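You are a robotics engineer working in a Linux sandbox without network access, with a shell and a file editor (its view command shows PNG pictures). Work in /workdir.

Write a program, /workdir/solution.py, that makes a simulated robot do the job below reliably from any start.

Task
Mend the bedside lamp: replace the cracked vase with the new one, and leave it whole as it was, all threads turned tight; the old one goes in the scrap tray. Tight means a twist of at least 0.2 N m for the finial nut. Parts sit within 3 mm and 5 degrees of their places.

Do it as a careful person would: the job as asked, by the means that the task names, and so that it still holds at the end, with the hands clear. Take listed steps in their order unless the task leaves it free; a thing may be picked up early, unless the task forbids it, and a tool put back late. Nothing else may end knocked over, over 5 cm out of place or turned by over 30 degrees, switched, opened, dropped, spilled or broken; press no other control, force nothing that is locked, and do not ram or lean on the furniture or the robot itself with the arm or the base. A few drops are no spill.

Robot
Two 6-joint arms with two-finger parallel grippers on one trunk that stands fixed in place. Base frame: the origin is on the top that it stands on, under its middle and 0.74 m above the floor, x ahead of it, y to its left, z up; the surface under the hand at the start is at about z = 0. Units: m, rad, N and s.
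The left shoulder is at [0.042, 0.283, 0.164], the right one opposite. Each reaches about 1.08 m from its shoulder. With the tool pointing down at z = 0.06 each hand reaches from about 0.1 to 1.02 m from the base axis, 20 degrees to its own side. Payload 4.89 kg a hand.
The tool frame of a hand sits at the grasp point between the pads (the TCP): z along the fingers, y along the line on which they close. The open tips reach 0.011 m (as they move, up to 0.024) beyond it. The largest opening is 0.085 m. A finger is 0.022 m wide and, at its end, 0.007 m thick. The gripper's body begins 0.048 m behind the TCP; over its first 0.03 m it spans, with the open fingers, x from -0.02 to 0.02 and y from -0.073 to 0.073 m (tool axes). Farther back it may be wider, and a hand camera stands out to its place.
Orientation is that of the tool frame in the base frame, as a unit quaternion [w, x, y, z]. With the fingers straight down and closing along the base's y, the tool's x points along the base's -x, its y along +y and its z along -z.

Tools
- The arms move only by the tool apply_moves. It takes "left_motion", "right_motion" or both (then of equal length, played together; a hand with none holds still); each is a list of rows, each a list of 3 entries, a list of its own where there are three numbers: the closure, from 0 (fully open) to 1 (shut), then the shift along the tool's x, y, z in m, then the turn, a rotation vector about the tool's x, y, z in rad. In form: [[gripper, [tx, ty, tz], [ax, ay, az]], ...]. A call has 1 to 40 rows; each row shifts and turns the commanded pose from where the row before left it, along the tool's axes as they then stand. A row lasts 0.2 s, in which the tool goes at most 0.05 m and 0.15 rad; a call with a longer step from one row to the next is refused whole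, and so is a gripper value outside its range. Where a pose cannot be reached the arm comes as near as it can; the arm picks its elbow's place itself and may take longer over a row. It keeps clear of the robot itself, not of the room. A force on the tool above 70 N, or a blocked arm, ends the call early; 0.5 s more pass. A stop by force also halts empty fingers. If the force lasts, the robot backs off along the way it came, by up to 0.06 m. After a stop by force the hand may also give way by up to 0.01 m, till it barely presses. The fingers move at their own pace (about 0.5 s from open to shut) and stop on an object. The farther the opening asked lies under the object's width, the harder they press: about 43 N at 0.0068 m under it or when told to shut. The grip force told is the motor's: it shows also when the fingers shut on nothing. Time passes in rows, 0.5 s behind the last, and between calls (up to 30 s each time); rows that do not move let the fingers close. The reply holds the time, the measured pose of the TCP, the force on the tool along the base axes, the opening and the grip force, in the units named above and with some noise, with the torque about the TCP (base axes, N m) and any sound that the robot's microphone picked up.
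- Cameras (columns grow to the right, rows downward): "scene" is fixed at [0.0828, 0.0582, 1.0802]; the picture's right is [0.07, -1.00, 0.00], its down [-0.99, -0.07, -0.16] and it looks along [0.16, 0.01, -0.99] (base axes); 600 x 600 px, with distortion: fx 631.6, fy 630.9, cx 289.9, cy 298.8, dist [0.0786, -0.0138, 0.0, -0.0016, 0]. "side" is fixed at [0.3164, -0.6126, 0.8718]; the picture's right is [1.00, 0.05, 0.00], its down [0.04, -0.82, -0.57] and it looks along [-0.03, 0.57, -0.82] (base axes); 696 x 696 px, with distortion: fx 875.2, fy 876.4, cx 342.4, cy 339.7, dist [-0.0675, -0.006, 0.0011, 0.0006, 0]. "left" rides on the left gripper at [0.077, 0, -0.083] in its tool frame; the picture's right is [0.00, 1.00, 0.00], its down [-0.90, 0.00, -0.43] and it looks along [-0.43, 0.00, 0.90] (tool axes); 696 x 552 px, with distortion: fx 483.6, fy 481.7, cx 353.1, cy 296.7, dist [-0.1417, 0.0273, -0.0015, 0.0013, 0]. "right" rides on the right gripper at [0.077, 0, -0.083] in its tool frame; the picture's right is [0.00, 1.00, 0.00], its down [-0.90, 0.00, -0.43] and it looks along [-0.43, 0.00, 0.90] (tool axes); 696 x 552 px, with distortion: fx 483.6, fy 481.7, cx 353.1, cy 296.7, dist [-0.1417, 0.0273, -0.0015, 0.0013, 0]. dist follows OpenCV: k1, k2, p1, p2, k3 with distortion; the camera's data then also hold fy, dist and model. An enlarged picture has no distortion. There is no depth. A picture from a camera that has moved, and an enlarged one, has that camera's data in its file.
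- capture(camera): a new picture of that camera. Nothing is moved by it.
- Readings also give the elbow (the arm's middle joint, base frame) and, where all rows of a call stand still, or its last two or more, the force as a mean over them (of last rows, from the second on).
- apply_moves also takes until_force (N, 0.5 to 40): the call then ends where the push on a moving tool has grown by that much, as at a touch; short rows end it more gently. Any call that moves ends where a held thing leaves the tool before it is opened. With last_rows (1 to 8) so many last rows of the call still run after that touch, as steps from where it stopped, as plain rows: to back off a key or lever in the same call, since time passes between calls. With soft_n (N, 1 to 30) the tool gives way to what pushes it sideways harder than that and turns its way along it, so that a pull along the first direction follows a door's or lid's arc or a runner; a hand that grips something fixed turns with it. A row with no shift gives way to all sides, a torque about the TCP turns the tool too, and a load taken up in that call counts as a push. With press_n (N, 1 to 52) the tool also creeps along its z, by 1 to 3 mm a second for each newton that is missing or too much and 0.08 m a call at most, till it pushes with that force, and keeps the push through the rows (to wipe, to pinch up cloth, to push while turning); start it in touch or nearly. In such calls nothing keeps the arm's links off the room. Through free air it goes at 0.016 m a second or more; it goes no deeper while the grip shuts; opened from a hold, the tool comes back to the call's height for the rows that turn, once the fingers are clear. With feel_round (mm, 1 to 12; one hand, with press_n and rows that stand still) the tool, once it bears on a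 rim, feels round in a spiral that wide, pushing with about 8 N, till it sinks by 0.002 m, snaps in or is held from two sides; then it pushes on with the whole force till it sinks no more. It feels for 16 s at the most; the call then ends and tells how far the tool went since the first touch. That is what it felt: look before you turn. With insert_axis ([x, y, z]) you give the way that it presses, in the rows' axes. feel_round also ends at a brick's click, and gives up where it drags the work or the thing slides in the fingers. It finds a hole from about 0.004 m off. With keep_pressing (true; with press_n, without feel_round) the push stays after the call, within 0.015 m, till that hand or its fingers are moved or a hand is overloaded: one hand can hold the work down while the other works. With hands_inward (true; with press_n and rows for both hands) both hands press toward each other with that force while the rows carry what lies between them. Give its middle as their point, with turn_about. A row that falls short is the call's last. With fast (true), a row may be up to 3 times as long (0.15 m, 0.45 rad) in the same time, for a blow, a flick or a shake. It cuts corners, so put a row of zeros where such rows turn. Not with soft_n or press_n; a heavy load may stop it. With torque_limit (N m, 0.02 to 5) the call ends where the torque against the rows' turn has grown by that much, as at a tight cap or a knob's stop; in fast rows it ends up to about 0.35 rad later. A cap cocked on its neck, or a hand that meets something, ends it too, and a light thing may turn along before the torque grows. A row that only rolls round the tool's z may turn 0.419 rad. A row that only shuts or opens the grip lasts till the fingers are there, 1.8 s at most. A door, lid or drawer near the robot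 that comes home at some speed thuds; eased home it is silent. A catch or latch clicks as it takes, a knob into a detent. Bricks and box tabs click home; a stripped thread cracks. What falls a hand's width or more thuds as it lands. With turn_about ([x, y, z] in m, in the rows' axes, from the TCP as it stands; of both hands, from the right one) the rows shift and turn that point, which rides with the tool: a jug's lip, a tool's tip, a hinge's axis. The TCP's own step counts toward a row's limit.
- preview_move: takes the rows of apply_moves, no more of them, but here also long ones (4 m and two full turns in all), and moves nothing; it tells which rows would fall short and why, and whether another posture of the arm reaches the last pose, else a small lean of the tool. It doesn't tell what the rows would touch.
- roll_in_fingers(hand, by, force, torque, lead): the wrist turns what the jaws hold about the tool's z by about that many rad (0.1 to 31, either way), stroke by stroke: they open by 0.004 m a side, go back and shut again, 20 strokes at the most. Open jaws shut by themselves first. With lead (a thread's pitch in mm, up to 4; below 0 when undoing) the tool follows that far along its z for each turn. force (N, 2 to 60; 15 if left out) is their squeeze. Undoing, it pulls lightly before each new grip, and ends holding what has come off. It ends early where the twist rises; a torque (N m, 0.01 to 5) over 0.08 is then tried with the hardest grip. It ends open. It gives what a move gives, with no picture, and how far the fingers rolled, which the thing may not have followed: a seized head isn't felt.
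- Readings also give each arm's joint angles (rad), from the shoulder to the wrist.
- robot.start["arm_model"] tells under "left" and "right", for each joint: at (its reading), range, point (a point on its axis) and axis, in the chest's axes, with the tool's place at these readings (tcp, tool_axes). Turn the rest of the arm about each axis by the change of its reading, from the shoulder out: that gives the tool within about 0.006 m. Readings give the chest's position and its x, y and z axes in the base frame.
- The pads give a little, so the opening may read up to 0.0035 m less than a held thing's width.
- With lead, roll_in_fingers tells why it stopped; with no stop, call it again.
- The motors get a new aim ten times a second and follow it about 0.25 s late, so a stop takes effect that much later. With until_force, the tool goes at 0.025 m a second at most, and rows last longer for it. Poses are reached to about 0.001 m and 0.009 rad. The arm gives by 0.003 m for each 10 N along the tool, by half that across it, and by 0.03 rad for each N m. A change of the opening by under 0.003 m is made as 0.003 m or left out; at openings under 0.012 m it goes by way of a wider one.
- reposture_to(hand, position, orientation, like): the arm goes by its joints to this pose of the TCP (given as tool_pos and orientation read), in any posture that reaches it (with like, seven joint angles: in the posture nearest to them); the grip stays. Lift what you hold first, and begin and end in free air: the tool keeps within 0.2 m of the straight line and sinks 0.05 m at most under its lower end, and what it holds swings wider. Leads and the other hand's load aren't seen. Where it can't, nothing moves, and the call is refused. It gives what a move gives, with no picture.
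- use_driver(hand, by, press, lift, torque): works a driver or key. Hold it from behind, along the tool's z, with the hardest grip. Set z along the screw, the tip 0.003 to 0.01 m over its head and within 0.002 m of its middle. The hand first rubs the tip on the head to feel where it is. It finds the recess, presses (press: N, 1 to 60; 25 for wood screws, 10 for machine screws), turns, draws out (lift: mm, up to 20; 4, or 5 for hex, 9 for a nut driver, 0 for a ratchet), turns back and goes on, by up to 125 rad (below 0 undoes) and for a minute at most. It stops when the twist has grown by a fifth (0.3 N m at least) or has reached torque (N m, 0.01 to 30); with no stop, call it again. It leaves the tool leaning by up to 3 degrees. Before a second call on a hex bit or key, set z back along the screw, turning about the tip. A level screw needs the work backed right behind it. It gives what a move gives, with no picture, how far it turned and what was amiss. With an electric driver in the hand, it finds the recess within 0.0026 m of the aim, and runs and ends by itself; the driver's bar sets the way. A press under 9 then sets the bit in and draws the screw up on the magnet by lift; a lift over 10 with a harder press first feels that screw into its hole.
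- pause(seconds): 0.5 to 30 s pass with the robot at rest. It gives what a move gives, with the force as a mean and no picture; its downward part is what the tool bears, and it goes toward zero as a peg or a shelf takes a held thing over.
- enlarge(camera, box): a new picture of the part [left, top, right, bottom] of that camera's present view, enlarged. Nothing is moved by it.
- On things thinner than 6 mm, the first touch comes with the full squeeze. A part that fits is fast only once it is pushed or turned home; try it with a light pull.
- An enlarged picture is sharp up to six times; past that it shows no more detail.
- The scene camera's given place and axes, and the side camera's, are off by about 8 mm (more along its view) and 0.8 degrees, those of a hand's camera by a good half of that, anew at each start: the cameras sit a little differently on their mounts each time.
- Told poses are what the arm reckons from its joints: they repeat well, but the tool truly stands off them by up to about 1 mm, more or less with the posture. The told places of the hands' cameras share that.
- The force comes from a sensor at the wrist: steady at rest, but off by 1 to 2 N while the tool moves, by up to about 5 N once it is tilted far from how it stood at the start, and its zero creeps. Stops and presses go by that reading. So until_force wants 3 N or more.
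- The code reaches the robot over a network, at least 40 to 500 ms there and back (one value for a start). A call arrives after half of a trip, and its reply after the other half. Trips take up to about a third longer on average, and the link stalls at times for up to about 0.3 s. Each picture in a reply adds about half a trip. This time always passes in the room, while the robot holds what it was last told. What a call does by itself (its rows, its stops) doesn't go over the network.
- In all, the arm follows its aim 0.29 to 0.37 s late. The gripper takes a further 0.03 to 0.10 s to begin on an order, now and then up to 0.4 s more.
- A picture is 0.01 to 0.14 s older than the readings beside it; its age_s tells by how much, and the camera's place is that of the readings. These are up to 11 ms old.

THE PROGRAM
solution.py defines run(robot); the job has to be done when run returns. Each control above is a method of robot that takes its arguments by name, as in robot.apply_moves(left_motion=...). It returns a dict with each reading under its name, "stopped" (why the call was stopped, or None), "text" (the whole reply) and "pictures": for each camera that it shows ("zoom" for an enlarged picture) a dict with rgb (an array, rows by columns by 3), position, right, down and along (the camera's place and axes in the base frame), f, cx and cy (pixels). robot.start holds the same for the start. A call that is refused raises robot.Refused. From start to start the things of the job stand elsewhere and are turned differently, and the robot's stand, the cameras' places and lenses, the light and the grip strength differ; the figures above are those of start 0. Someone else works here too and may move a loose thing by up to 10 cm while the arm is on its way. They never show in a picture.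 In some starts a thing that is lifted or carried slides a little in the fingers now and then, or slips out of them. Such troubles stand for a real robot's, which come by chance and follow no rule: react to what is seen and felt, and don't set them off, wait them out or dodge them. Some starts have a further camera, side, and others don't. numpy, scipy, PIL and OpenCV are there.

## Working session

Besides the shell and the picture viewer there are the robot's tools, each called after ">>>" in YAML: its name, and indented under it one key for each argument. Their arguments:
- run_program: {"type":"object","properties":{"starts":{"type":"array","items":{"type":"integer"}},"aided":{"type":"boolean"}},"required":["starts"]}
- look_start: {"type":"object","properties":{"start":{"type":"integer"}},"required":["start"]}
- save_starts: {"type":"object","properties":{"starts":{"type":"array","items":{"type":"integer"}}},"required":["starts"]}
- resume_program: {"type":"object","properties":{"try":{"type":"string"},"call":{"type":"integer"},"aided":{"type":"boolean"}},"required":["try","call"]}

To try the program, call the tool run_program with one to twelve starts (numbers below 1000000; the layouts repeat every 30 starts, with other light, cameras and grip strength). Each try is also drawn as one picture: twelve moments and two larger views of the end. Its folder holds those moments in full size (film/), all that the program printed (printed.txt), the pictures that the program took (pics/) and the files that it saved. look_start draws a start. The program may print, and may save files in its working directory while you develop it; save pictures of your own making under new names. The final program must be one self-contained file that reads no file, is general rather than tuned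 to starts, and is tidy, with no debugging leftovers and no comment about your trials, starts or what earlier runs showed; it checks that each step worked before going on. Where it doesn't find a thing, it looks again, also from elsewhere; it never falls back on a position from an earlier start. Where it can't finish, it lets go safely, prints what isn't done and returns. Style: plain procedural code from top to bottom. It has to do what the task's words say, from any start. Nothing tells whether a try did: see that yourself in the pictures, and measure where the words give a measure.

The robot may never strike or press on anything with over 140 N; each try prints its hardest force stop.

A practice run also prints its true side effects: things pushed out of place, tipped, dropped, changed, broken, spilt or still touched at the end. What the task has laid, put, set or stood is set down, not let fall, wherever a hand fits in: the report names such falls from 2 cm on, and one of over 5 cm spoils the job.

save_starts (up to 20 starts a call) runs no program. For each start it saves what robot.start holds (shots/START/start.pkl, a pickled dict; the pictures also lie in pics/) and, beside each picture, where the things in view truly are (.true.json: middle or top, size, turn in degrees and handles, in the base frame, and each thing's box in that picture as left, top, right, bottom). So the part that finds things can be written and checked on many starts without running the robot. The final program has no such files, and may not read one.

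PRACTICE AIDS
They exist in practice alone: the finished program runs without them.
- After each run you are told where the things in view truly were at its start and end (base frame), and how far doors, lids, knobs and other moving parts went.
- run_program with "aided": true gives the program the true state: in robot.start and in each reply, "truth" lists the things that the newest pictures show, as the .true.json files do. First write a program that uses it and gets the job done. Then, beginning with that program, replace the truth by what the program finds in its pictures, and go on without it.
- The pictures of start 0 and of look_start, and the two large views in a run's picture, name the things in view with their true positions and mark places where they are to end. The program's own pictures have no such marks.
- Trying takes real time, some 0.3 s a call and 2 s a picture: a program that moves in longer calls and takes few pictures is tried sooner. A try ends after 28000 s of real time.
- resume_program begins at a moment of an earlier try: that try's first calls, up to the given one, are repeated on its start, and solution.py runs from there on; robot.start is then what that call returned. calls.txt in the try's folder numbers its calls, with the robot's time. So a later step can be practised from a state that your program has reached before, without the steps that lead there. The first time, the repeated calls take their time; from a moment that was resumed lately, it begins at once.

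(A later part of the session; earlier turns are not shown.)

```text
truly, at the end (base frame, m): new vase middle [0.275, 0.101, 0.067], turned -151.0 degrees; brass vase cap middle [0.275, 0.101, 0.116], turned -86.0 degrees; opal diffuser middle [0.275, 0.1, 0.158], turned -79.0 degrees; pleated bedside shade middle [0.275, 0.1, 0.161], turned -90.0 degrees; finial nut middle [0.275, 0.1, 0.224], turned 92.0 degrees; cracked vase middle [0.259, -0.111, 0.047], turned -53.0 degrees; old scrap top [0.258, -0.11, 0.004], turned -91.0 degrees; weighted lamp foot middle [0.275, 0.1, 0.109], turned -90.0 degrees; leaflet middle [0.531, 0.052, 0.133], turned -78.0 degrees; scrap tray middle [0.258, -0.11, 0.015], turned -91.0 degrees
0 | finial in hand [-0.3  1.1 10.4] tilt 0  
 325.4 r [0.2751, 0.1004, 0.2399] F[-0.2, -0.3, 0.4] w0.0265 | finial in hand [-0.5  0.   9.9] tilt 0  
{'name': 'finial nut', 'centre': [0.275, 0.1, 0.23], 'size': [0.027, 0.027, 0.03], 'yaw': 105.0, 'tilt': 0, 'foot_top_z': [0.215, 0.245]} -90.0 -90.0 [0.03, -0.26, 0.04]
 329.3 r [0.2752, 0.1007, 0.2404] F[0.3, -0.6, -0.4] w0.0376 | finial in hand [-0.6  0.6 10.4] tilt 0  
 333.2 r [0.2748, 0.1007, 0.2391] F[0.3, -0.1, -0.1] w0.0265 | finial in hand [-0.7  0.4 10.1] tilt 0  
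{'name': 'finial nut', 'centre': [0.275, 0.1, 0.229], 'size': [0.027, 0.027, 0.03], 'yaw': 140.0, 'tilt': 0, 'foot_top_z': [0.214, 0.244]} -90.0 -90.0 [-0.01, -0.03, 0.03]
 337.1 r [0.275, 0.1009, 0.2385] F[0.3, -0.4, -0.1] w0.0380 | finial in hand [-0.6  0.8  9.5] tilt 0  
 341.4 r [0.2751, 0.1008, 0.2382] F[0.1, -1.3, 2.7] w0.0260 | finial in hand [-0.9  0.2 11.2] tilt 0  
{'name': 'finial nut', 'centre': [0.275, 0.1, 0.227], 'size': [0.027, 0.027, 0.03], 'yaw': 176.0, 'tilt': 0, 'foot_top_z': [0.212, 0.242]} -90.0 -90.0 [0.14, -0.25, 0.02]
 345.3 r [0.2751, 0.1007, 0.2372] F[-0.5, -0.4, -0.7] w0.0384 | finial in hand [-0.5  0.6 10.2] tilt 0  
 349.2 r [0.275, 0.1006, 0.2359] F[0.6, -4.1, -0.1] w0.0269 | finial in hand [-0.6  0.2  9.9] tilt 0  
{'name': 'finial nut', 'centre': [0.275, 0.1, 0.226], 'size': [0.027, 0.027, 0.03], 'yaw': -150.0, 'tilt': 0, 'foot_top_z': [0.211, 0.241]} -90.0 -90.0 [0.03, -0.22, 0.02]
 353.1 r [0.2748, 0.1009, 0.2358] F[0.5, -0.6, -0.4] w0.0380 | finial in hand [-0.4  1.   9.8] tilt 0  
 357.0 r [0.2748, 0.1007, 0.2343] F[-0.4, -0.5, -0.4] w0.0269 | finial in hand [-0.7  0.4 10.3] tilt 0  
{'name': 'finial nut', 'centre': [0.275, 0.1, 0.224], 'size': [0.027, 0.027, 0.03], 'yaw': -117.0, 'tilt': 0, 'foot_top_z': [0.209, 0.239]} -90.0 -90.0 [0.03, -0.25, -0.01]
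 360.9 r [0.2748, 0.1011, 0.2348] F[0.3, -0.8, 0.3] w0.0380 | finial in hand [-0.5  1.1 10.8] tilt 0  
 363.5 r [0.2749, 0.1008, 0.2344] F[0.6, -1.2, 0.2] w0.0269 | finial in hand [ 0.8 -0.4 10.4] tilt 0 TOUCH ['stopped in row 10 (right hand): the torque grew by the amount asked; the commanded pose is now the measured one']
{'name': 'finial nut', 'centre': [0.275, 0.1, 0.224], 'size': [0.027, 0.027, 0.03], 'yaw': 92.0, 'tilt': 0, 'foot_top_z': [0.209, 0.239]} -90.0 -90.0 [0.11, 0.02, -0.19]
 364.8 r [0.2749, 0.1007, 0.2344] F[0.0, -0.7, 0.3] w0.0504 | finial in hand [ 0.7 -0.4 10.4] tilt 0  
 366.1 r [0.2742, 0.0991, 0.3346] F[0.3, -0.6, -0.8] w0.0504

start 8: the program ran to its end; ended at 316 s after 201 calls; force stops 0; side effects: old cap is still touched; picture: runs/011_start8/film.png
truly, at the start (base frame, m): new vase middle [0.204, 0.221, 0.043], turned -32.0 degrees; brass vase cap middle [0.275, 0.1, 0.116], turned -90.0 degrees; opal diffuser middle [0.275, 0.1, 0.158], turned -90.0 degrees; pleated bedside shade middle [0.275, 0.1, 0.161], turned -90.0 degrees; finial nut middle [0.275, 0.1, 0.224], turned -90.0 degrees; cracked vase middle [0.275, 0.1, 0.067], turned -90.0 degrees; old scrap top [0.228, -0.107, 0.004], turned -121.0 degrees
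truly, at the end (base frame, m): new vase middle [0.275, 0.1, 0.067], turned -21.0 degrees; brass vase cap middle [0.273, 0.099, 0.234], turned -88.0 degrees; opal diffuser middle [0.462, -0.419, 0.035], turned -90.0 degrees; pleated bedside shade middle [0.501, -0.219, 0.048], turned -90.0 degrees; finial nut middle [0.38, -0.019, 0.015], turned -112.0 degrees; cracked vase middle [0.228, -0.107, 0.047], turned -44.0 degrees; weighted lamp foot middle [0.275, 0.1, 0.109], turned -90.0 degrees; scrap tray middle [0.228, -0.107, 0.015], turned -121.0 degrees; leaflet middle [0.592, 0.18, 0.133], turned -88.0 degrees
964, 0.2527] F[0.7, 0.0, -0.9] w0.0417 | cap in hand [ 3.8  0.7 18.9] tilt 6  
 291.0 r [0.2731, 0.0968, 0.2526] F[0.6, -0.1, -1.4] w0.0417 | cap in hand [ 4.6  0.9 19.5] tilt 6  
 292.0 r [0.2725, 0.0977, 0.2526] F[0.5, 0.2, -1.0] w0.0417 | cap in hand [ 4.3  0.3 19.6] tilt 6  
 293.7 r [0.273, 0.0979, 0.2431] F[0.6, -1.9, 0.2] w0.0417 | cap in hand [ 4.1 -0.2 19.2] tilt 7 TOUCH 
 294.8 r [0.2718, 0.0976, 0.2526] F[0.5, -0.5, -0.4] w0.0417 | cap in hand [ 4.4  0.7 19.6] tilt 6  
 295.9 r [0.2737, 0.096, 0.2525] F[0.2, -0.2, -0.6] w0.0417 | cap in hand [ 4.6  0.4 19.4] tilt 6  
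 297.0 r [0.2742, 0.0944, 0.2529] F[0.8, -0.4, -0.2] w0.0417 | cap in hand [ 3.7  0.2 19.2] tilt 6  
 298.6 r [0.274, 0.0957, 0.2432] F[-0.1, 0.5, -0.5] w0.0417 | cap in hand [ 4.  -0.2 19.4] tilt 6 TOUCH 
 299.7 r [0.274, 0.093, 0.2533] F[1.1, 0.4, -1.0] w0.0417 | cap in hand [ 3.8  1.1 19.6] tilt 6  
 300.7 r [0.2749, 0.0959, 0.2519] F[1.0, -0.3, -0.6] w0.0417 | cap in hand [ 4.3  0.6 18.9] tilt 6  
 301.8 r [0.2746, 0.0969, 0.253] F[0.6, -0.4, -0.4] w0.0417 | cap in hand [ 4.3  0.4 19. ] tilt 6  
 302.8 r [0.2747, 0.0968, 0.253] F[0.7, -0.4, -0.4] w0.0417 | cap in hand [ 4.2  0.5 19. ] tilt 6  
 304.5 r [0.2743, 0.0968, 0.242] F[0.7, -0.2, 0.1] w0.0417 | cap in hand [ 4.1  0.1 19.1] tilt 7 TOUCH 
 305.5 r [0.2756, 0.0965, 0.2532] F[0.6, -0.5, -0.8] w0.0417 | cap in hand [ 4.   0.5 19.3] tilt 7  
 306.6 r [0.273, 0.0955, 0.2529] F[0.4, -0.7, 0.0] w0.0417 | cap in hand [ 4.   0.9 19. ] tilt 7  
 307.6 r [0.2714, 0.0963, 0.2527] F[0.5, -0.7, 0.0] w0.0417 | cap in hand [ 3.6  0.4 19. ] tilt 7  
 308.7 r [0.2718, 0.0953, 0.2526] F[0.7, -0.3, -0.3] w0.0417 | cap in hand [ 4.1  0.8 19.8] tilt 7  
 310.4 r [0.2724, 0.0958, 0.2437] F[1.1, 1.1, 0.5] w0.0417 | cap in hand [ 4.   0.2 18.8] tilt 6 TOUCH 
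 311.4 r [0.2708, 0.0948, 0.2525] F[0.8, -0.4, -0.2] w0.0417 | cap in hand [ 4.5  0.6 19.5] tilt 7  
Traceback (most recent call last):
  File "solution.py", line 298, in run
    try: job(h)
         ~~~^^^
  File "solution.py", line 358, in job
    take(h,n,az); lift(h,n,.1); g=thread(h,n,raz)
                                  ~~~~~~^^^^^^^^^
  File "solution.py", line 284, in thread
    else: raise Lost
          ^^^^^^^^^^
<run_path>.Lost

LOST cap
 315.1 r [0.271, 0.0947, 0.2526] F[0.4, -0.2, -0.5] w0.0417 | cap in hand [ 3.7 -0.1 18.8] tilt 7  
{'name': 'brass vase cap', 'centre': [0.273, 0.099, 0.234], 'size': [0.042, 0.04, 0.014], 'yaw': -88.0, 'tilt': 7, 'foot_top_z': [0.224, 0.244]}

start 9: the program ran to its end; ended at 409 s after 230 calls; force stops 0; side effects: none; picture: runs/011_start9/film.png
truly, at the start (base frame, m): new vase middle [0.134, 0.016, 0.043], turned 42.0 degrees; brass vase cap middle [0.325, 0.0, 0.116], turned -90.0 degrees; opal diffuser middle [0.325, 0.0, 0.158], turned -90.0 degrees; pleated bedside shade middle [0.325, 0.0, 0.161], turned -90.0 degrees; finial nut middle [0.325, 0.0, 0.224], turned -90.0 degrees; cracked vase middle [0.325, 0.0, 0.067], turned -90.0 degrees; old scrap top [0.465, -0.339, 0.004], turned -59.0 degrees; leaflet middle [0.561, -0.004, 0.133], turned -86.0 degrees; scrap tray middle [0.465, -0.339, 0.015], turned -59.0 degrees; weighted lamp foot middle [0.325, 0.0, 0.109], turned -90.0 degrees
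truly, at the end (base frame, m): new vase middle [0.325, 0.0, 0.067], turned 54.0 degrees; brass vase cap middle [0.325, 0.0, 0.116], turned -90.0 degrees; opal diffuser middle [0.325, -0.001, 0.158], turned -89.0 degrees; pleated bedside shade middle [0.325, 0.0, 0.161], turned -90.0 degrees; finial nut middle [0.325, 0.0, 0.224], turned 87.0 degrees; cracked vase middle [0.466, -0.338, 0.047], turned -56.0 degrees; old scrap top [0.465, -0.339, 0.004], turned -59.0 degrees; weighted lamp foot middle [0.325, 0.0, 0.109], turned -90.0 degrees; leaflet middle [0.561, -0.004, 0.133], turned -86.0 degrees
 | finial in hand [ 0.1  0.1 10.6] tilt 0  
 366.3 r [0.325, 0.0002, 0.2401] F[0.0, -0.1, -1.0] w0.0269 | finial in hand [-0.2  0.1 10.1] tilt 0  
{'name': 'finial nut', 'centre': [0.325, 0.0, 0.23], 'size': [0.027, 0.027, 0.03], 'yaw': 105.0, 'tilt': 0, 'foot_top_z': [0.215, 0.245]} -90.0 -90.0 [0.02, -0.07, 0.01]
 370.2 r [0.325, -0.0003, 0.2401] F[-0.4, -0.2, -0.5] w0.0381 | finial in hand [ 0.1 -0.2 10.1] tilt 0  
 374.2 r [0.325, 0.0002, 0.2389] F[-0.2, -0.3, -0.6] w0.0262 | finial in hand [-0.2  0.1  9.9] tilt 0  
{'name': 'finial nut', 'centre': [0.325, 0.0, 0.229], 'size': [0.027, 0.027, 0.03], 'yaw': 137.0, 'tilt': 0, 'foot_top_z': [0.214, 0.244]} -90.0 -90.0 [0.04, -0.04, 0.0]
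 378.3 r [0.325, 0.0001, 0.2387] F[-0.7, -0.3, -1.0] w0.0385 | finial in hand [-0.1  0.2  9.7] tilt 0  
 382.4 r [0.3249, -0.0001, 0.2379] F[-0.1, -0.4, -0.3] w0.0262 | finial in hand [ 0.1  0.  10.9] tilt 0  
{'name': 'finial nut', 'centre': [0.325, 0.0, 0.227], 'size': [0.027, 0.027, 0.03], 'yaw': 170.0, 'tilt': 0, 'foot_top_z': [0.212, 0.242]} -90.0 -90.0 [0.03, -0.01, 0.03]
 386.4 r [0.3248, 0.0001, 0.2377] F[-0.3, -0.4, -0.3] w0.0381 | finial in hand [ 0.1  0.3 10.7] tilt 0  
 390.5 r [0.3249, 0.0002, 0.2364] F[0.1, -0.6, -0.8] w0.0262 | finial in hand [-0.2  0.2 10.4] tilt 0  
{'name': 'finial nut', 'centre': [0.325, 0.0, 0.226], 'size': [0.027, 0.027, 0.03], 'yaw': -156.0, 'tilt': 0, 'foot_top_z': [0.211, 0.241]} -90.0 -90.0 [0.05, 0.0, 0.03]
 394.5 r [0.3253, -0.0006, 0.2359] F[-0.3, 0.0, -0.4] w0.0374 | finial in hand [-0.1 -0.6  9.9] tilt 0  
 398.6 r [0.3251, 0.0, 0.2349] F[0.0, -0.6, -0.9] w0.0269 | finial in hand [-0.1 -0.1 10.9] tilt 0  
{'name': 'finial nut', 'centre': [0.325, 0.0, 0.224], 'size': [0.027, 0.027, 0.03], 'yaw': -123.0, 'tilt': 0, 'foot_top_z': [0.209, 0.239]} -90.0 -90.0 [0.03, 0.01, 0.02]
 402.6 r [0.3252, 0.0, 0.2345] F[0.1, -0.1, -0.8] w0.0381 | finial in hand [-0.2 -0.  10.5] tilt 0  
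 405.4 r [0.3249, -0.0003, 0.2347] F[-0.3, 0.9, -0.7] w0.0269 | finial in hand [-0.2  0.1 10.7] tilt 0 TOUCH ['stopped in row 10 (right hand): the torque grew by the amount asked; the commanded pose is now the measured one']
{'name': 'finial nut', 'centre': [0.325, 0.0, 0.224], 'size': [0.027, 0.027, 0.03], 'yaw': 87.0, 'tilt': 0, 'foot_top_z': [0.209, 0.239]} -90.0 -90.0 [-0.03, -0.01, -0.26]
 406.8 r [0.3249, -0.0004, 0.2347] F[0.0, 0.1, -0.7] w0.0504 | finial in hand [-0.3  0.1 10.7] tilt 0  
 408.3 r [0.3241, -0.0007, 0.3351] F[-0.4, -0.2, -0.9] w0.0508

start 10: the program ran to its end; ended at 143 s after 74 calls; force stops 0; side effects: old globe is still touched; picture: runs/011_start10/film.png
truly, at the start (base frame, m): new vase middle [0.278, 0.301, 0.043], turned 132.0 degrees; opal diffuser middle [0.325, 0.1, 0.158], turned -90.0 degrees; pleated bedside shade middle [0.325, 0.1, 0.161], turned -90.0 degrees; finial nut middle [0.325, 0.1, 0.224], turned -90.0 degrees; cracked vase middle [0.325, 0.1, 0.067], turned -90.0 degrees; old scrap top [0.327, -0.165, 0.004], turned -63.0 degrees; leaflet middle [0.603, 0.048, 0.133], turned -85.0 degrees
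truly, at the end (base frame, m): new vase middle [0.278, 0.301, 0.043], turned 132.0 degrees; brass vase cap middle [0.325, 0.1, 0.116], turned -90.0 degrees; opal diffuser middle [0.462, -0.579, 0.023], turned -90.0 degrees; pleated bedside shade middle [0.501, -0.379, 0.048], turned -90.0 degrees; finial nut middle [0.181, -0.02, 0.015], turned -107.0 degrees; cracked vase middle [0.325, 0.1, 0.067], turned -90.0 degrees; old scrap top [0.327, -0.165, 0.004], turned -63.0 degrees; scrap tray middle [0.327, -0.165, 0.015], turned -63.0 degrees
 tilt 0 TOUCH 
 101.5 r [0.1806, -0.0205, 0.0272] F[0.4, 0.0, 0.8] w0.0452 | finial in hand [-0.6 -0.1 12.2] tilt 0  
 102.7 r [0.1794, -0.0206, 0.1072] F[0.2, -0.3, 0.0] w0.0452  
 106.0 r [0.3256, 0.1004, 0.3032] F[1.0, -0.3, 0.8] w0.0360  
 107.6 r [0.325, 0.1003, 0.2231] F[0.4, -0.2, 0.4] w0.0360  
 109.1 r [0.3251, 0.1002, 0.2234] F[0.0, -0.3, 1.1] w0.0208  
 109.1 r [0.3251, 0.1002, 0.2234] F[0.0, -0.3, 1.1] w0.0208 | shade in hand [ 0.3  0.  62.4] tilt 0  
 110.5 r [0.3248, 0.0999, 0.2533] F[0.3, -0.3, -0.7] w0.0208 | shade in hand [-0.  -0.3 62.3] tilt 0  
 112.2 r [0.3248, 0.1001, 0.3453] F[0.5, 0.1, -0.6] w0.0208 | shade in hand [ 0.2 -0.3 62.3] tilt 0  
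az shade 1.57 room 0.157
 116.5 r [0.5013, -0.3793, 0.1231] F[0.4, -0.3, 0.0] w0.0208 | shade in hand [ 0.8  0.2 62.1] tilt 0  
 118.6 r [0.5012, -0.3791, 0.1103] F[0.6, -0.7, 1.5] w0.0208 | shade in hand [-0.   0.1 62.3] tilt 0 TOUCH 
 120.0 r [0.5011, -0.3791, 0.1102] F[0.7, -0.4, 0.7] w0.0360 | shade in hand [-0.   0.  62.2] tilt 0  
 121.2 r [0.5011, -0.3789, 0.1902] F[0.1, -0.7, 0.4] w0.0360  
 125.5 r [0.3039, 0.0478, 0.2213] F[-0.2, -2.6, -1.2] w0.0852  
 127.2 r [0.3237, 0.0954, 0.1594] F[-0.9, -2.8, -1.1] w0.0852  
 128.8 r [0.3236, 0.0952, 0.1596] F[0.0, -2.1, 1.7] w0.0480  
 128.8 r [0.3236, 0.0952, 0.1596] F[0.0, -2.1, 1.7] w0.0480 | diffuser in hand [-3.1 -0.5  4.6] tilt 0  
 130.3 r [0.3236, 0.095, 0.189] F[0.2, -2.2, -1.6] w0.0480 | diffuser in hand [-2.8  0.5  4.8] tilt 0  
 131.7 r [0.3233, 0.0952, 0.269] F[-0.5, -2.4, -1.8] w0.0480 | diffuser in hand [-2.7  0.2  4.8] tilt 0  
az diffuser 1.2 room 0.104
 137.2 r [0.4601, -0.5847, 0.0495] F[-0.5, -2.4, -1.4] w0.0480 | diffuser in hand [-3.  -0.1  4.4] tilt 0  
 139.2 r [0.4601, -0.5843, 0.024] F[-0.5, -2.3, -1.2] w0.0480 | diffuser in hand [-3.  -0.2  3.7] tilt 0  
NO TOUCH
    try: job(h)
         ~~~^^^
  File "solution.py", line 325, in job
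    take(h,n,now.az); lift(h,n,.232); P[n]=park(h,n); put(h,n,*P[n])
                                                      ~~~^^^^^^^^^^^
  File "solution.py", line 256, in put
    if not lower_to_touch(hand,.025): print('NO TOUCH'); raise Lost
                                                         ^^^^^^^^^^
<run_path>.Lost

LOST diffuser
 142.9 r [0.4601, -0.5843, 0.0241] F[-0.8, -2.5, -1.2] w0.0480 | diffuser in hand [-3.7  0.1  4.4] tilt 0  
{'name': 'opal diffuser', 'centre': [0.462, -0.579, 0.023], 'size': [0.048, 0.046, 0.07], 'yaw': -90.0, 'tilt': 0, 'foot_top_z': [-0.013, 0.058]}

start 11: the program ran to its end; ended at 189 s after 100 calls; force stops 0; side effects: old base is still touched; old cracked was dropped, not set down; picture: runs/011_start11/film.png
truly, at the start (base frame, m): new vase middle [0.081, 0.197, 0.043], turned 154.0 degrees; brass vase cap middle [0.275, 0.1, 0.116], turned -90.0 degrees; opal diffuser middle [0.275, 0.1, 0.158], turned -90.0 degrees; pleated bedside shade middle [0.275, 0.1, 0.161], turned -90.0 degrees; finial nut middle [0.275, 0.1, 0.224], turned -90.0 degrees; cracked vase middle [0.275, 0.1, 0.067], turned -90.0 degrees; old scrap top [0.395, -0.23, 0.004], turned -88.0 degrees; leaflet middle [0.562, 0.097, 0.133], turned -82.0 degrees
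truly, at the end (base frame, m): new vase middle [0.081, 0.197, 0.043], turned 154.0 degrees; opal diffuser middle [0.58, -0.22, 0.035], turned -113.0 degrees; pleated bedside shade middle [0.58, -0.42, 0.048], turned -90.0 degrees; finial nut middle [0.181, -0.06, 0.015], turned -113.0 degrees; cracked vase middle [0.275, 0.101, 0.067], turned -95.0 degrees; old scrap top [0.395, -0.23, 0.004], turned -88.0 degrees; weighted lamp foot middle [0.275, 0.101, 0.109], turned -96.0 degrees; leaflet middle [0.562, 0.097, 0.133], turned -82.0 degrees; scrap tray middle [0.395, -0.23, 0.015], turned -88.0 degrees
| diffuser in hand [-2.7  0.1  4.1] tilt 0 TOUCH 
 149.4 r [0.5768, -0.2234, 0.0365] F[-1.1, 0.0, -1.9] w0.0851 | diffuser in hand [-2.7  0.1  4.1] tilt 0  
 150.8 r [0.5424, -0.2592, 0.0985] F[-1.3, -0.3, -2.3] w0.0851  
 155.7 r [0.2595, 0.0631, 0.2058] F[-0.4, -0.4, -1.5] w0.0752  
 157.6 r [0.2744, 0.0959, 0.1348] F[-0.3, -0.2, -1.3] w0.0752  
 158.8 r [0.2733, 0.0965, 0.1349] F[-0.7, -0.5, -1.6] w0.0752  
 161.0 r [0.2733, 0.0965, 0.1351] F[-1.1, -0.4, -1.8] w0.0419  
 161.0 r [0.2733, 0.0965, 0.1351] F[-1.1, -0.4, -1.8] w0.0419 | cap in hand [ 4.8 -0.2 18.9] tilt 0  
 162.7 r [0.2732, 0.0961, 0.1645] F[-0.3, 0.0, -2.3] w0.0419 | cap in hand [ 4.6 -0.1 19.4] tilt 0  
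 164.4 r [0.2735, 0.0965, 0.2585] F[-0.2, -0.3, -2.2] w0.0419 | cap in hand [ 4.6  0.  18.3] tilt 0  
az cap 1.2 room 0.034
 167.7 r [0.2985, -0.0651, 0.0374] F[-0.2, 0.4, -1.6] w0.0416 | cap in hand [ 4.1  0.1 18.5] tilt 0  
 169.7 r [0.2991, -0.0642, 0.0259] F[-0.8, 0.0, -0.4] w0.0416 | cap in hand [ 4.1 -0.2 19. ] tilt 0 TOUCH 
 171.3 r [0.2991, -0.0642, 0.0258] F[-1.2, -0.1, -1.6] w0.0752 | cap in hand [ 4.1 -0.2 18.9] tilt 0  
 172.6 r [0.2858, -0.0967, 0.0976] F[-0.4, -0.2, -1.1] w0.0752  
 176.5 r [0.2547, 0.0464, 0.1266] F[-1.3, -0.2, -2.3] w0.0851  
 178.5 r [0.2726, 0.0944, 0.0639] F[-0.9, 0.0, -2.1] w0.0851  
 180.2 r [0.2726, 0.094, 0.0647] F[-1.4, -0.6, -1.9] w0.0570  
 180.2 r [0.2726, 0.094, 0.0647] F[-1.4, -0.6, -1.9] w0.0570 | old vase in hand [-6.5 -0.1  2.3] tilt 0  
 181.9 r [0.2723, 0.094, 0.0946] F[-0.8, -0.1, -3.7] w0.0570 | old vase in hand [-6.  -0.3  3. ] tilt 0  
 184.0 r [0.2723, 0.0952, 0.2353] F[-6.3, -3.2, -1.0] w0.0093 | old vase in hand [100.9  -0.6 134.9] tilt 0 TOUCH ['stopped in row 6 (right hand): the held thing left the tool; the commanded pose is now the measured one']
az old vase 1.2 room 0.09
ne 326, in job
    n='old vase'; take(h,n,now.az); lift(h,n,.232); b=np.array(T['tray']['top']); put(h,n,b,choose_az(h,n,b,[n,'tray'],now.az))
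                                                                                  ~~~^^^^^^^^^^^^^^^^^^^^^^^^^^^^^^^^^^^^^^^^^^
  File "solution.py", line 252, in put
    if not holding(hand): raise Lost
                          ^^^^^^^^^^
<run_path>.Lost

LOST old vase
 188.1 r [0.2723, 0.0952, 0.2353] F[-1.4, 3.4, -1.9] w0.0093 | old vase in hand [100.9  -0.6 134.9] tilt 0  
{'name': 'cracked vase', 'centre': [0.275, 0.101, 0.067], 'size': [0.057, 0.054, 0.085], 'yaw': -95.0, 'tilt': 0, 'foot_top_z': [0.024, 0.109]}

start 12: the program ran to its end; ended at 363 s after 206 calls; force stops 0; side effects: none; picture: runs/011_start12/film.png
truly, at the start (base frame, m): new vase middle [0.178, 0.27, 0.043], turned -169.0 degrees; opal diffuser middle [0.325, 0.05, 0.158], turned -90.0 degrees; pleated bedside shade middle [0.325, 0.05, 0.161], turned -90.0 degrees; finial nut middle [0.325, 0.05, 0.224], turned -90.0 degrees; old scrap top [0.327, -0.291, 0.004], turned -116.0 degrees; leaflet middle [0.565, 0.012, 0.133], turned -82.0 degrees
truly, at the end (base frame, m): new vase middle [0.325, 0.049, 0.067], turned -170.0 degrees; brass vase cap middle [0.325, 0.049, 0.116], turned -90.0 degrees; opal diffuser middle [0.325, 0.049, 0.158], turned -90.0 degrees; pleated bedside shade middle [0.325, 0.049, 0.161], turned -91.0 degrees; finial nut middle [0.325, 0.049, 0.224], turned 89.0 degrees; cracked vase middle [0.327, -0.29, 0.047], turned -67.0 degrees; old scrap top [0.327, -0.291, 0.004], turned -116.0 degrees; weighted lamp foot middle [0.325, 0.049, 0.109], turned -91.0 degrees; leaflet middle [0.565, 0.012, 0.133], turned -82.0 degrees
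0.2412] F[0.4, -0.2, 0.0] w0.0376 | finial in hand [ 0.9 -0.7 10.2] tilt 0  
 321.1 r [0.325, 0.0489, 0.24] F[0.7, 0.3, 0.0] w0.0269 | finial in hand [ 1.  -0.5 10. ] tilt 0  
{'name': 'finial nut', 'centre': [0.325, 0.05, 0.23], 'size': [0.027, 0.027, 0.03], 'yaw': 107.0, 'tilt': 0, 'foot_top_z': [0.215, 0.245]} -90.0 -90.0 [-0.01, 0.1, 0.04]
 325.1 r [0.3251, 0.049, 0.2404] F[0.2, 0.1, 0.0] w0.0381 | finial in hand [ 0.4 -0.9 10.4] tilt 0  
 329.1 r [0.3251, 0.0494, 0.2392] F[0.4, 0.5, 0.6] w0.0264 | finial in hand [ 0.5 -0.4 10.2] tilt 0  
{'name': 'finial nut', 'centre': [0.325, 0.05, 0.229], 'size': [0.027, 0.027, 0.03], 'yaw': 139.0, 'tilt': 0, 'foot_top_z': [0.214, 0.244]} -90.0 -90.0 [0.04, 0.05, 0.03]
 333.1 r [0.325, 0.0493, 0.2388] F[0.7, -0.1, 0.0] w0.0384 | finial in hand [ 0.3 -0.6  9.8] tilt 0  
 337.1 r [0.325, 0.049, 0.2375] F[0.5, 0.4, 0.2] w0.0264 | finial in hand [ 0.9 -0.4 10.5] tilt 0  
{'name': 'finial nut', 'centre': [0.325, 0.05, 0.227], 'size': [0.027, 0.027, 0.03], 'yaw': 173.0, 'tilt': 0, 'foot_top_z': [0.212, 0.242]} -90.0 -90.0 [0.0, 0.09, 0.04]
 341.1 r [0.3249, 0.0489, 0.237] F[0.6, -0.1, -0.1] w0.0381 | finial in hand [ 0.6 -0.9 10. ] tilt 0  
 345.2 r [0.325, 0.0491, 0.2359] F[0.6, 0.6, 0.5] w0.0269 | finial in hand [ 0.8 -0.4  9.9] tilt 0  
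{'name': 'finial nut', 'centre': [0.325, 0.05, 0.226], 'size': [0.027, 0.027, 0.03], 'yaw': -154.0, 'tilt': 0, 'foot_top_z': [0.211, 0.241]} -90.0 -90.0 [-0.05, 0.09, 0.03]
 349.2 r [0.3249, 0.0489, 0.2361] F[0.4, 0.1, 0.1] w0.0381 | finial in hand [ 0.6 -0.9 10.1] tilt 0  
 353.2 r [0.3251, 0.0491, 0.2349] F[0.2, 0.8, -0.2] w0.0269 | finial in hand [ 0.8 -0.5 10.9] tilt 0  
{'name': 'finial nut', 'centre': [0.325, 0.05, 0.224], 'size': [0.027, 0.027, 0.03], 'yaw': -121.0, 'tilt': 0, 'foot_top_z': [0.209, 0.239]} -90.0 -90.0 [0.03, 0.07, 0.04]
 357.2 r [0.325, 0.049, 0.2346] F[0.4, 0.0, 0.4] w0.0381 | finial in hand [ 0.5 -0.9 10.6] tilt 0  
 359.9 r [0.3253, 0.0491, 0.234] F[0.5, -0.1, 0.2] w0.0269 | finial in hand [ 0.2  0.2 10. ] tilt 0 TOUCH ['stopped in row 10 (right hand): the torque grew by the amount asked; the commanded pose is now the measured one']
{'name': 'finial nut', 'centre': [0.325, 0.049, 0.224], 'size': [0.027, 0.027, 0.03], 'yaw': 89.0, 'tilt': 0, 'foot_top_z': [0.209, 0.239]} -91.0 -91.0 [0.02, 0.09, -0.18]
 361.3 r [0.3253, 0.0492, 0.2339] F[0.3, 0.3, 0.0] w0.0496 | finial in hand [0.3 0.2 9.9] tilt 0  
 362.7 r [0.325, 0.0489, 0.3343] F[0.6, 0.3, -0.4] w0.0496
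```

```bash
cd /workdir; grep  "MOVED\|heard\|LOST\|STAGE\|out of reach\|left the" runs/011*/printed.txt | cut -c10-250
```

```text
start1/printed.txt: 162.0 r [0.3223, -0.0058, 0.2729] F[0.7, 0.9, 0.4] w0.0000 | old vase in hand [124.9  -1.3 163.8] tilt 0 TOUCH ['stopped in row 6 (right hand): the held thing left the tool; the commanded pose is now the measured one']
start1/printed.txt:LOST old vase
start10/printed.txt:LOST diffuser
start11/printed.txt: 184.0 r [0.2723, 0.0952, 0.2353] F[-6.3, -3.2, -1.0] w0.0093 | old vase in hand [100.9  -0.6 134.9] tilt 0 TOUCH ['stopped in row 6 (right hand): the held thing left the tool; the commanded pose is now the measured one']
start11/printed.txt:LOST old vase
start2/printed.txt:STAGE None
start2/printed.txt: 200.3 r [0.3108, -0.3179, 0.1096] F[0.0, -0.8, 1.7] w0.0848  ["right hand out of reach, approached as far as the arm can: row 1 (row 1: the arm would meet the robot's body; short by 0.037 m and 0.0 rad)"]
start2/printed.txt:LOST None
start6/printed.txt:LOST cap
start8/printed.txt:LOST cap
start9/printed.txt:   !! MOVED diffuser [0.581, -0.499, 0.035] -> [0.604, -0.55, 0.035] yaw -90.0 -89.0 tilt 0 t 253.1
start9/printed.txt:   !! MOVED diffuser [0.604, -0.55, 0.035] -> [0.606, -0.553, 0.035] yaw -89.0 -89.0 tilt 0 t 253.1
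```

```bash
cd /workdir && ls && ls src runs && cat src/head.py src/motion.py
```

```text
lib0.py
m.py
mont.py
pics
runs
shots
solution.py
src
start0
summ.py
v
runs:
003_start0
004_start0
005_start0
006_start0
007_start0
008_start0
009_start1
009_start2
010_start1
011_start1
011_start10
011_start11
011_start12
011_start2
011_start3
011_start4
011_start5
011_start6
011_start7
011_start8
011_start9

src:
aided.py
head.py
motion.py
x.py
from types import SimpleNamespace

import cv2
import numpy as np
from scipy.spatial.transform import Rotation

JOINTS = [0, 1, 3, 4, 5, 6]
UP = np.array([0.0, 0.0, 1.0])
STILL = [0.0, 0.0, 0.0]
now = SimpleNamespace()
# ---------------------------------------------------------------- poses and kinematics

def rot(vector):
    return Rotation.from_rotvec(vector).as_matrix()


def rotvec(matrix):
    return Rotation.from_matrix(matrix).as_rotvec()


def unit(v):
    return v / np.linalg.norm(v)


def heading(azimuth):
    return np.array([np.cos(azimuth), np.sin(azimuth), 0.0])


def wrap(angle, period=2 * np.pi):
    return (angle + period / 2) % period - period / 2


def attitude(azimuth, tilt=0.0):
    """Tool axes with the fingers tilted from straight down toward the azimuth, the camera behind them."""
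    return rot([0, 0, azimuth]) @ rot([0, -tilt, 0]) @ np.diag([-1.0, 1.0, -1.0])


def tool_pose(hand):
    w, x, y, z = now.reading[hand + "_orientation"]
    return np.array(now.reading[hand + "_tool_pos"]), Rotation.from_quat([x, y, z, w]).as_matrix()


def joints(hand):
    return np.array(now.reading[hand + "_joint angles"])


def arm_chain(hand, angles):
    """Joint points, joint axes and tool pose of an arm at these joint angles."""
    model = now.robot.start["arm_model"][hand]
    turn, shift = np.eye(3), np.array(now.robot.start["chest position"], float)
    points, axes = [], []
    for k in JOINTS:
        point, axis = np.array(model["point"][k]), np.array(model["axis"][k])
        points.append(turn @ point + shift)
        axes.append(turn @ axis)
        step = cv2.Rodrigues(axis * (angles[k] - model["at"][k]))[0]
        turn, shift = turn @ step, shift + turn @ (point - step @ point)
    return np.array(points), np.array(axes), turn @ model["tcp"] + shift, turn @ np.array(model["tool_axes"]).T


def solve_arm(hand, position, axes, seed):
    """Joint angles next to the seed that reach the pose, or None."""
    angles = seed.copy()
    limits = np.array(now.robot.start["arm_model"][hand]["range"])
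    for _ in range(40):
        points, joint_axes, tcp, tool = arm_chain(hand, angles)
        error = np.r_[position - tcp, cv2.Rodrigues(axes @ tool.T)[0].ravel()]
        if np.abs(error).max() < 2e-3:
            inside = (angles > limits[:, 0] + 0.05) & (angles < limits[:, 1] - 0.05)
            return angles if inside[JOINTS].all() else None
        jacobian = np.c_[np.cross(joint_axes, tcp - points), joint_axes].T
        step = np.linalg.solve(jacobian.T @ jacobian + 1e-4 * np.eye(6), jacobian.T @ error)
        angles[JOINTS] += step * min(1.0, 0.4 / np.abs(step).max())
    return None


def between(start, end, count):
    """Poses from after start up to end. The azimuth goes the way that keeps clear of the wrist's limit."""
    (p0, r0), (p1, r1) = start, end
    turn = rotvec(r1 @ r0.T)
    shares = np.arange(1, count + 1) / count
    return [(p0 + (p1 - p0) * s, rot(turn * s) @ r0) for s in shares]


def steps(start, end, stride, turn):
    count = max(np.linalg.norm(end[0] - start[0]) / stride, np.linalg.norm(rotvec(end[1] @ start[1].T)) / turn)
    return between(start, end, max(1, int(np.ceil(count))))


# ---------------------------------------------------------------- moving

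def closure(opening):
    return float(np.clip(1 - opening / 0.085, 0, 1))


def as_rows(start, poses, grip):
    rows = []
    for position, axes in poses:
        rows.append([grip, (start[1].T @ (position - start[0])).tolist(), rotvec(start[1].T @ axes).tolist()])
        start = position, axes
    return rows


def aim(hand):
    """The commanded pose: the measured place, and the commanded axes while the tool follows them."""
    position, axes = tool_pose(hand)
    if np.linalg.norm(rotvec(axes @ now.axes[hand].T)) > 0.02:
        now.axes[hand] = axes
    return position, now.axes[hand]


def play(hand, rows, **options):
    """Plays the rows; tells whether they ran to their end."""
    for first in range(0, len(rows), 40):
        chunk = rows[first:first + 40]
        now.reading = now.robot.apply_moves(**{hand + "_motion": chunk}, **options)
        now.grip[hand] = chunk[-1][0]
        trace(hand)
        if now.reading["stopped"] or "out of reach" in now.reading["text"]:
            return False
        for row in chunk:
            now.axes[hand] = now.axes[hand] @ rot(row[2])
    return True


def move(hand, path, stride=0.045, opening=None, **options):
    """Moves the tool along straight lines through the poses of the path."""
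    start = aim(hand)
    poses = [start]
    for pose in path:
        poses += steps(poses[-1], pose, stride, 0.14)
    grip = now.grip[hand] if opening is None else closure(opening)
    return play(hand, as_rows(start, poses[1:], grip), **options)


def settle(hand, pose, tolerance=0.0005):
    for _ in range(3):
        position = tool_pose(hand)[0]
        if np.linalg.norm(position - pose[0]) < tolerance:
            break
        move(hand, [(position + 0.7 * (pose[0] - position), pose[1])])


def set_fingers(hand, opening):
    play(hand, [[closure(opening), STILL, STILL]] * 2)


def reachable(hand, path):
    start = aim(hand)
    reply = now.robot.preview_move(**{hand + "_motion": as_rows(start, path, now.grip[hand])})
    return "short" not in reply["text"]


def lower_to_touch(hand, depth, force=3.5):
    """Lowers the tool; tells whether it met something."""
    position, axes = aim(hand)
    move(hand, [(position - depth * UP, axes)], stride=0.005, until_force=force)
    return bool(now.reading["stopped"])
```

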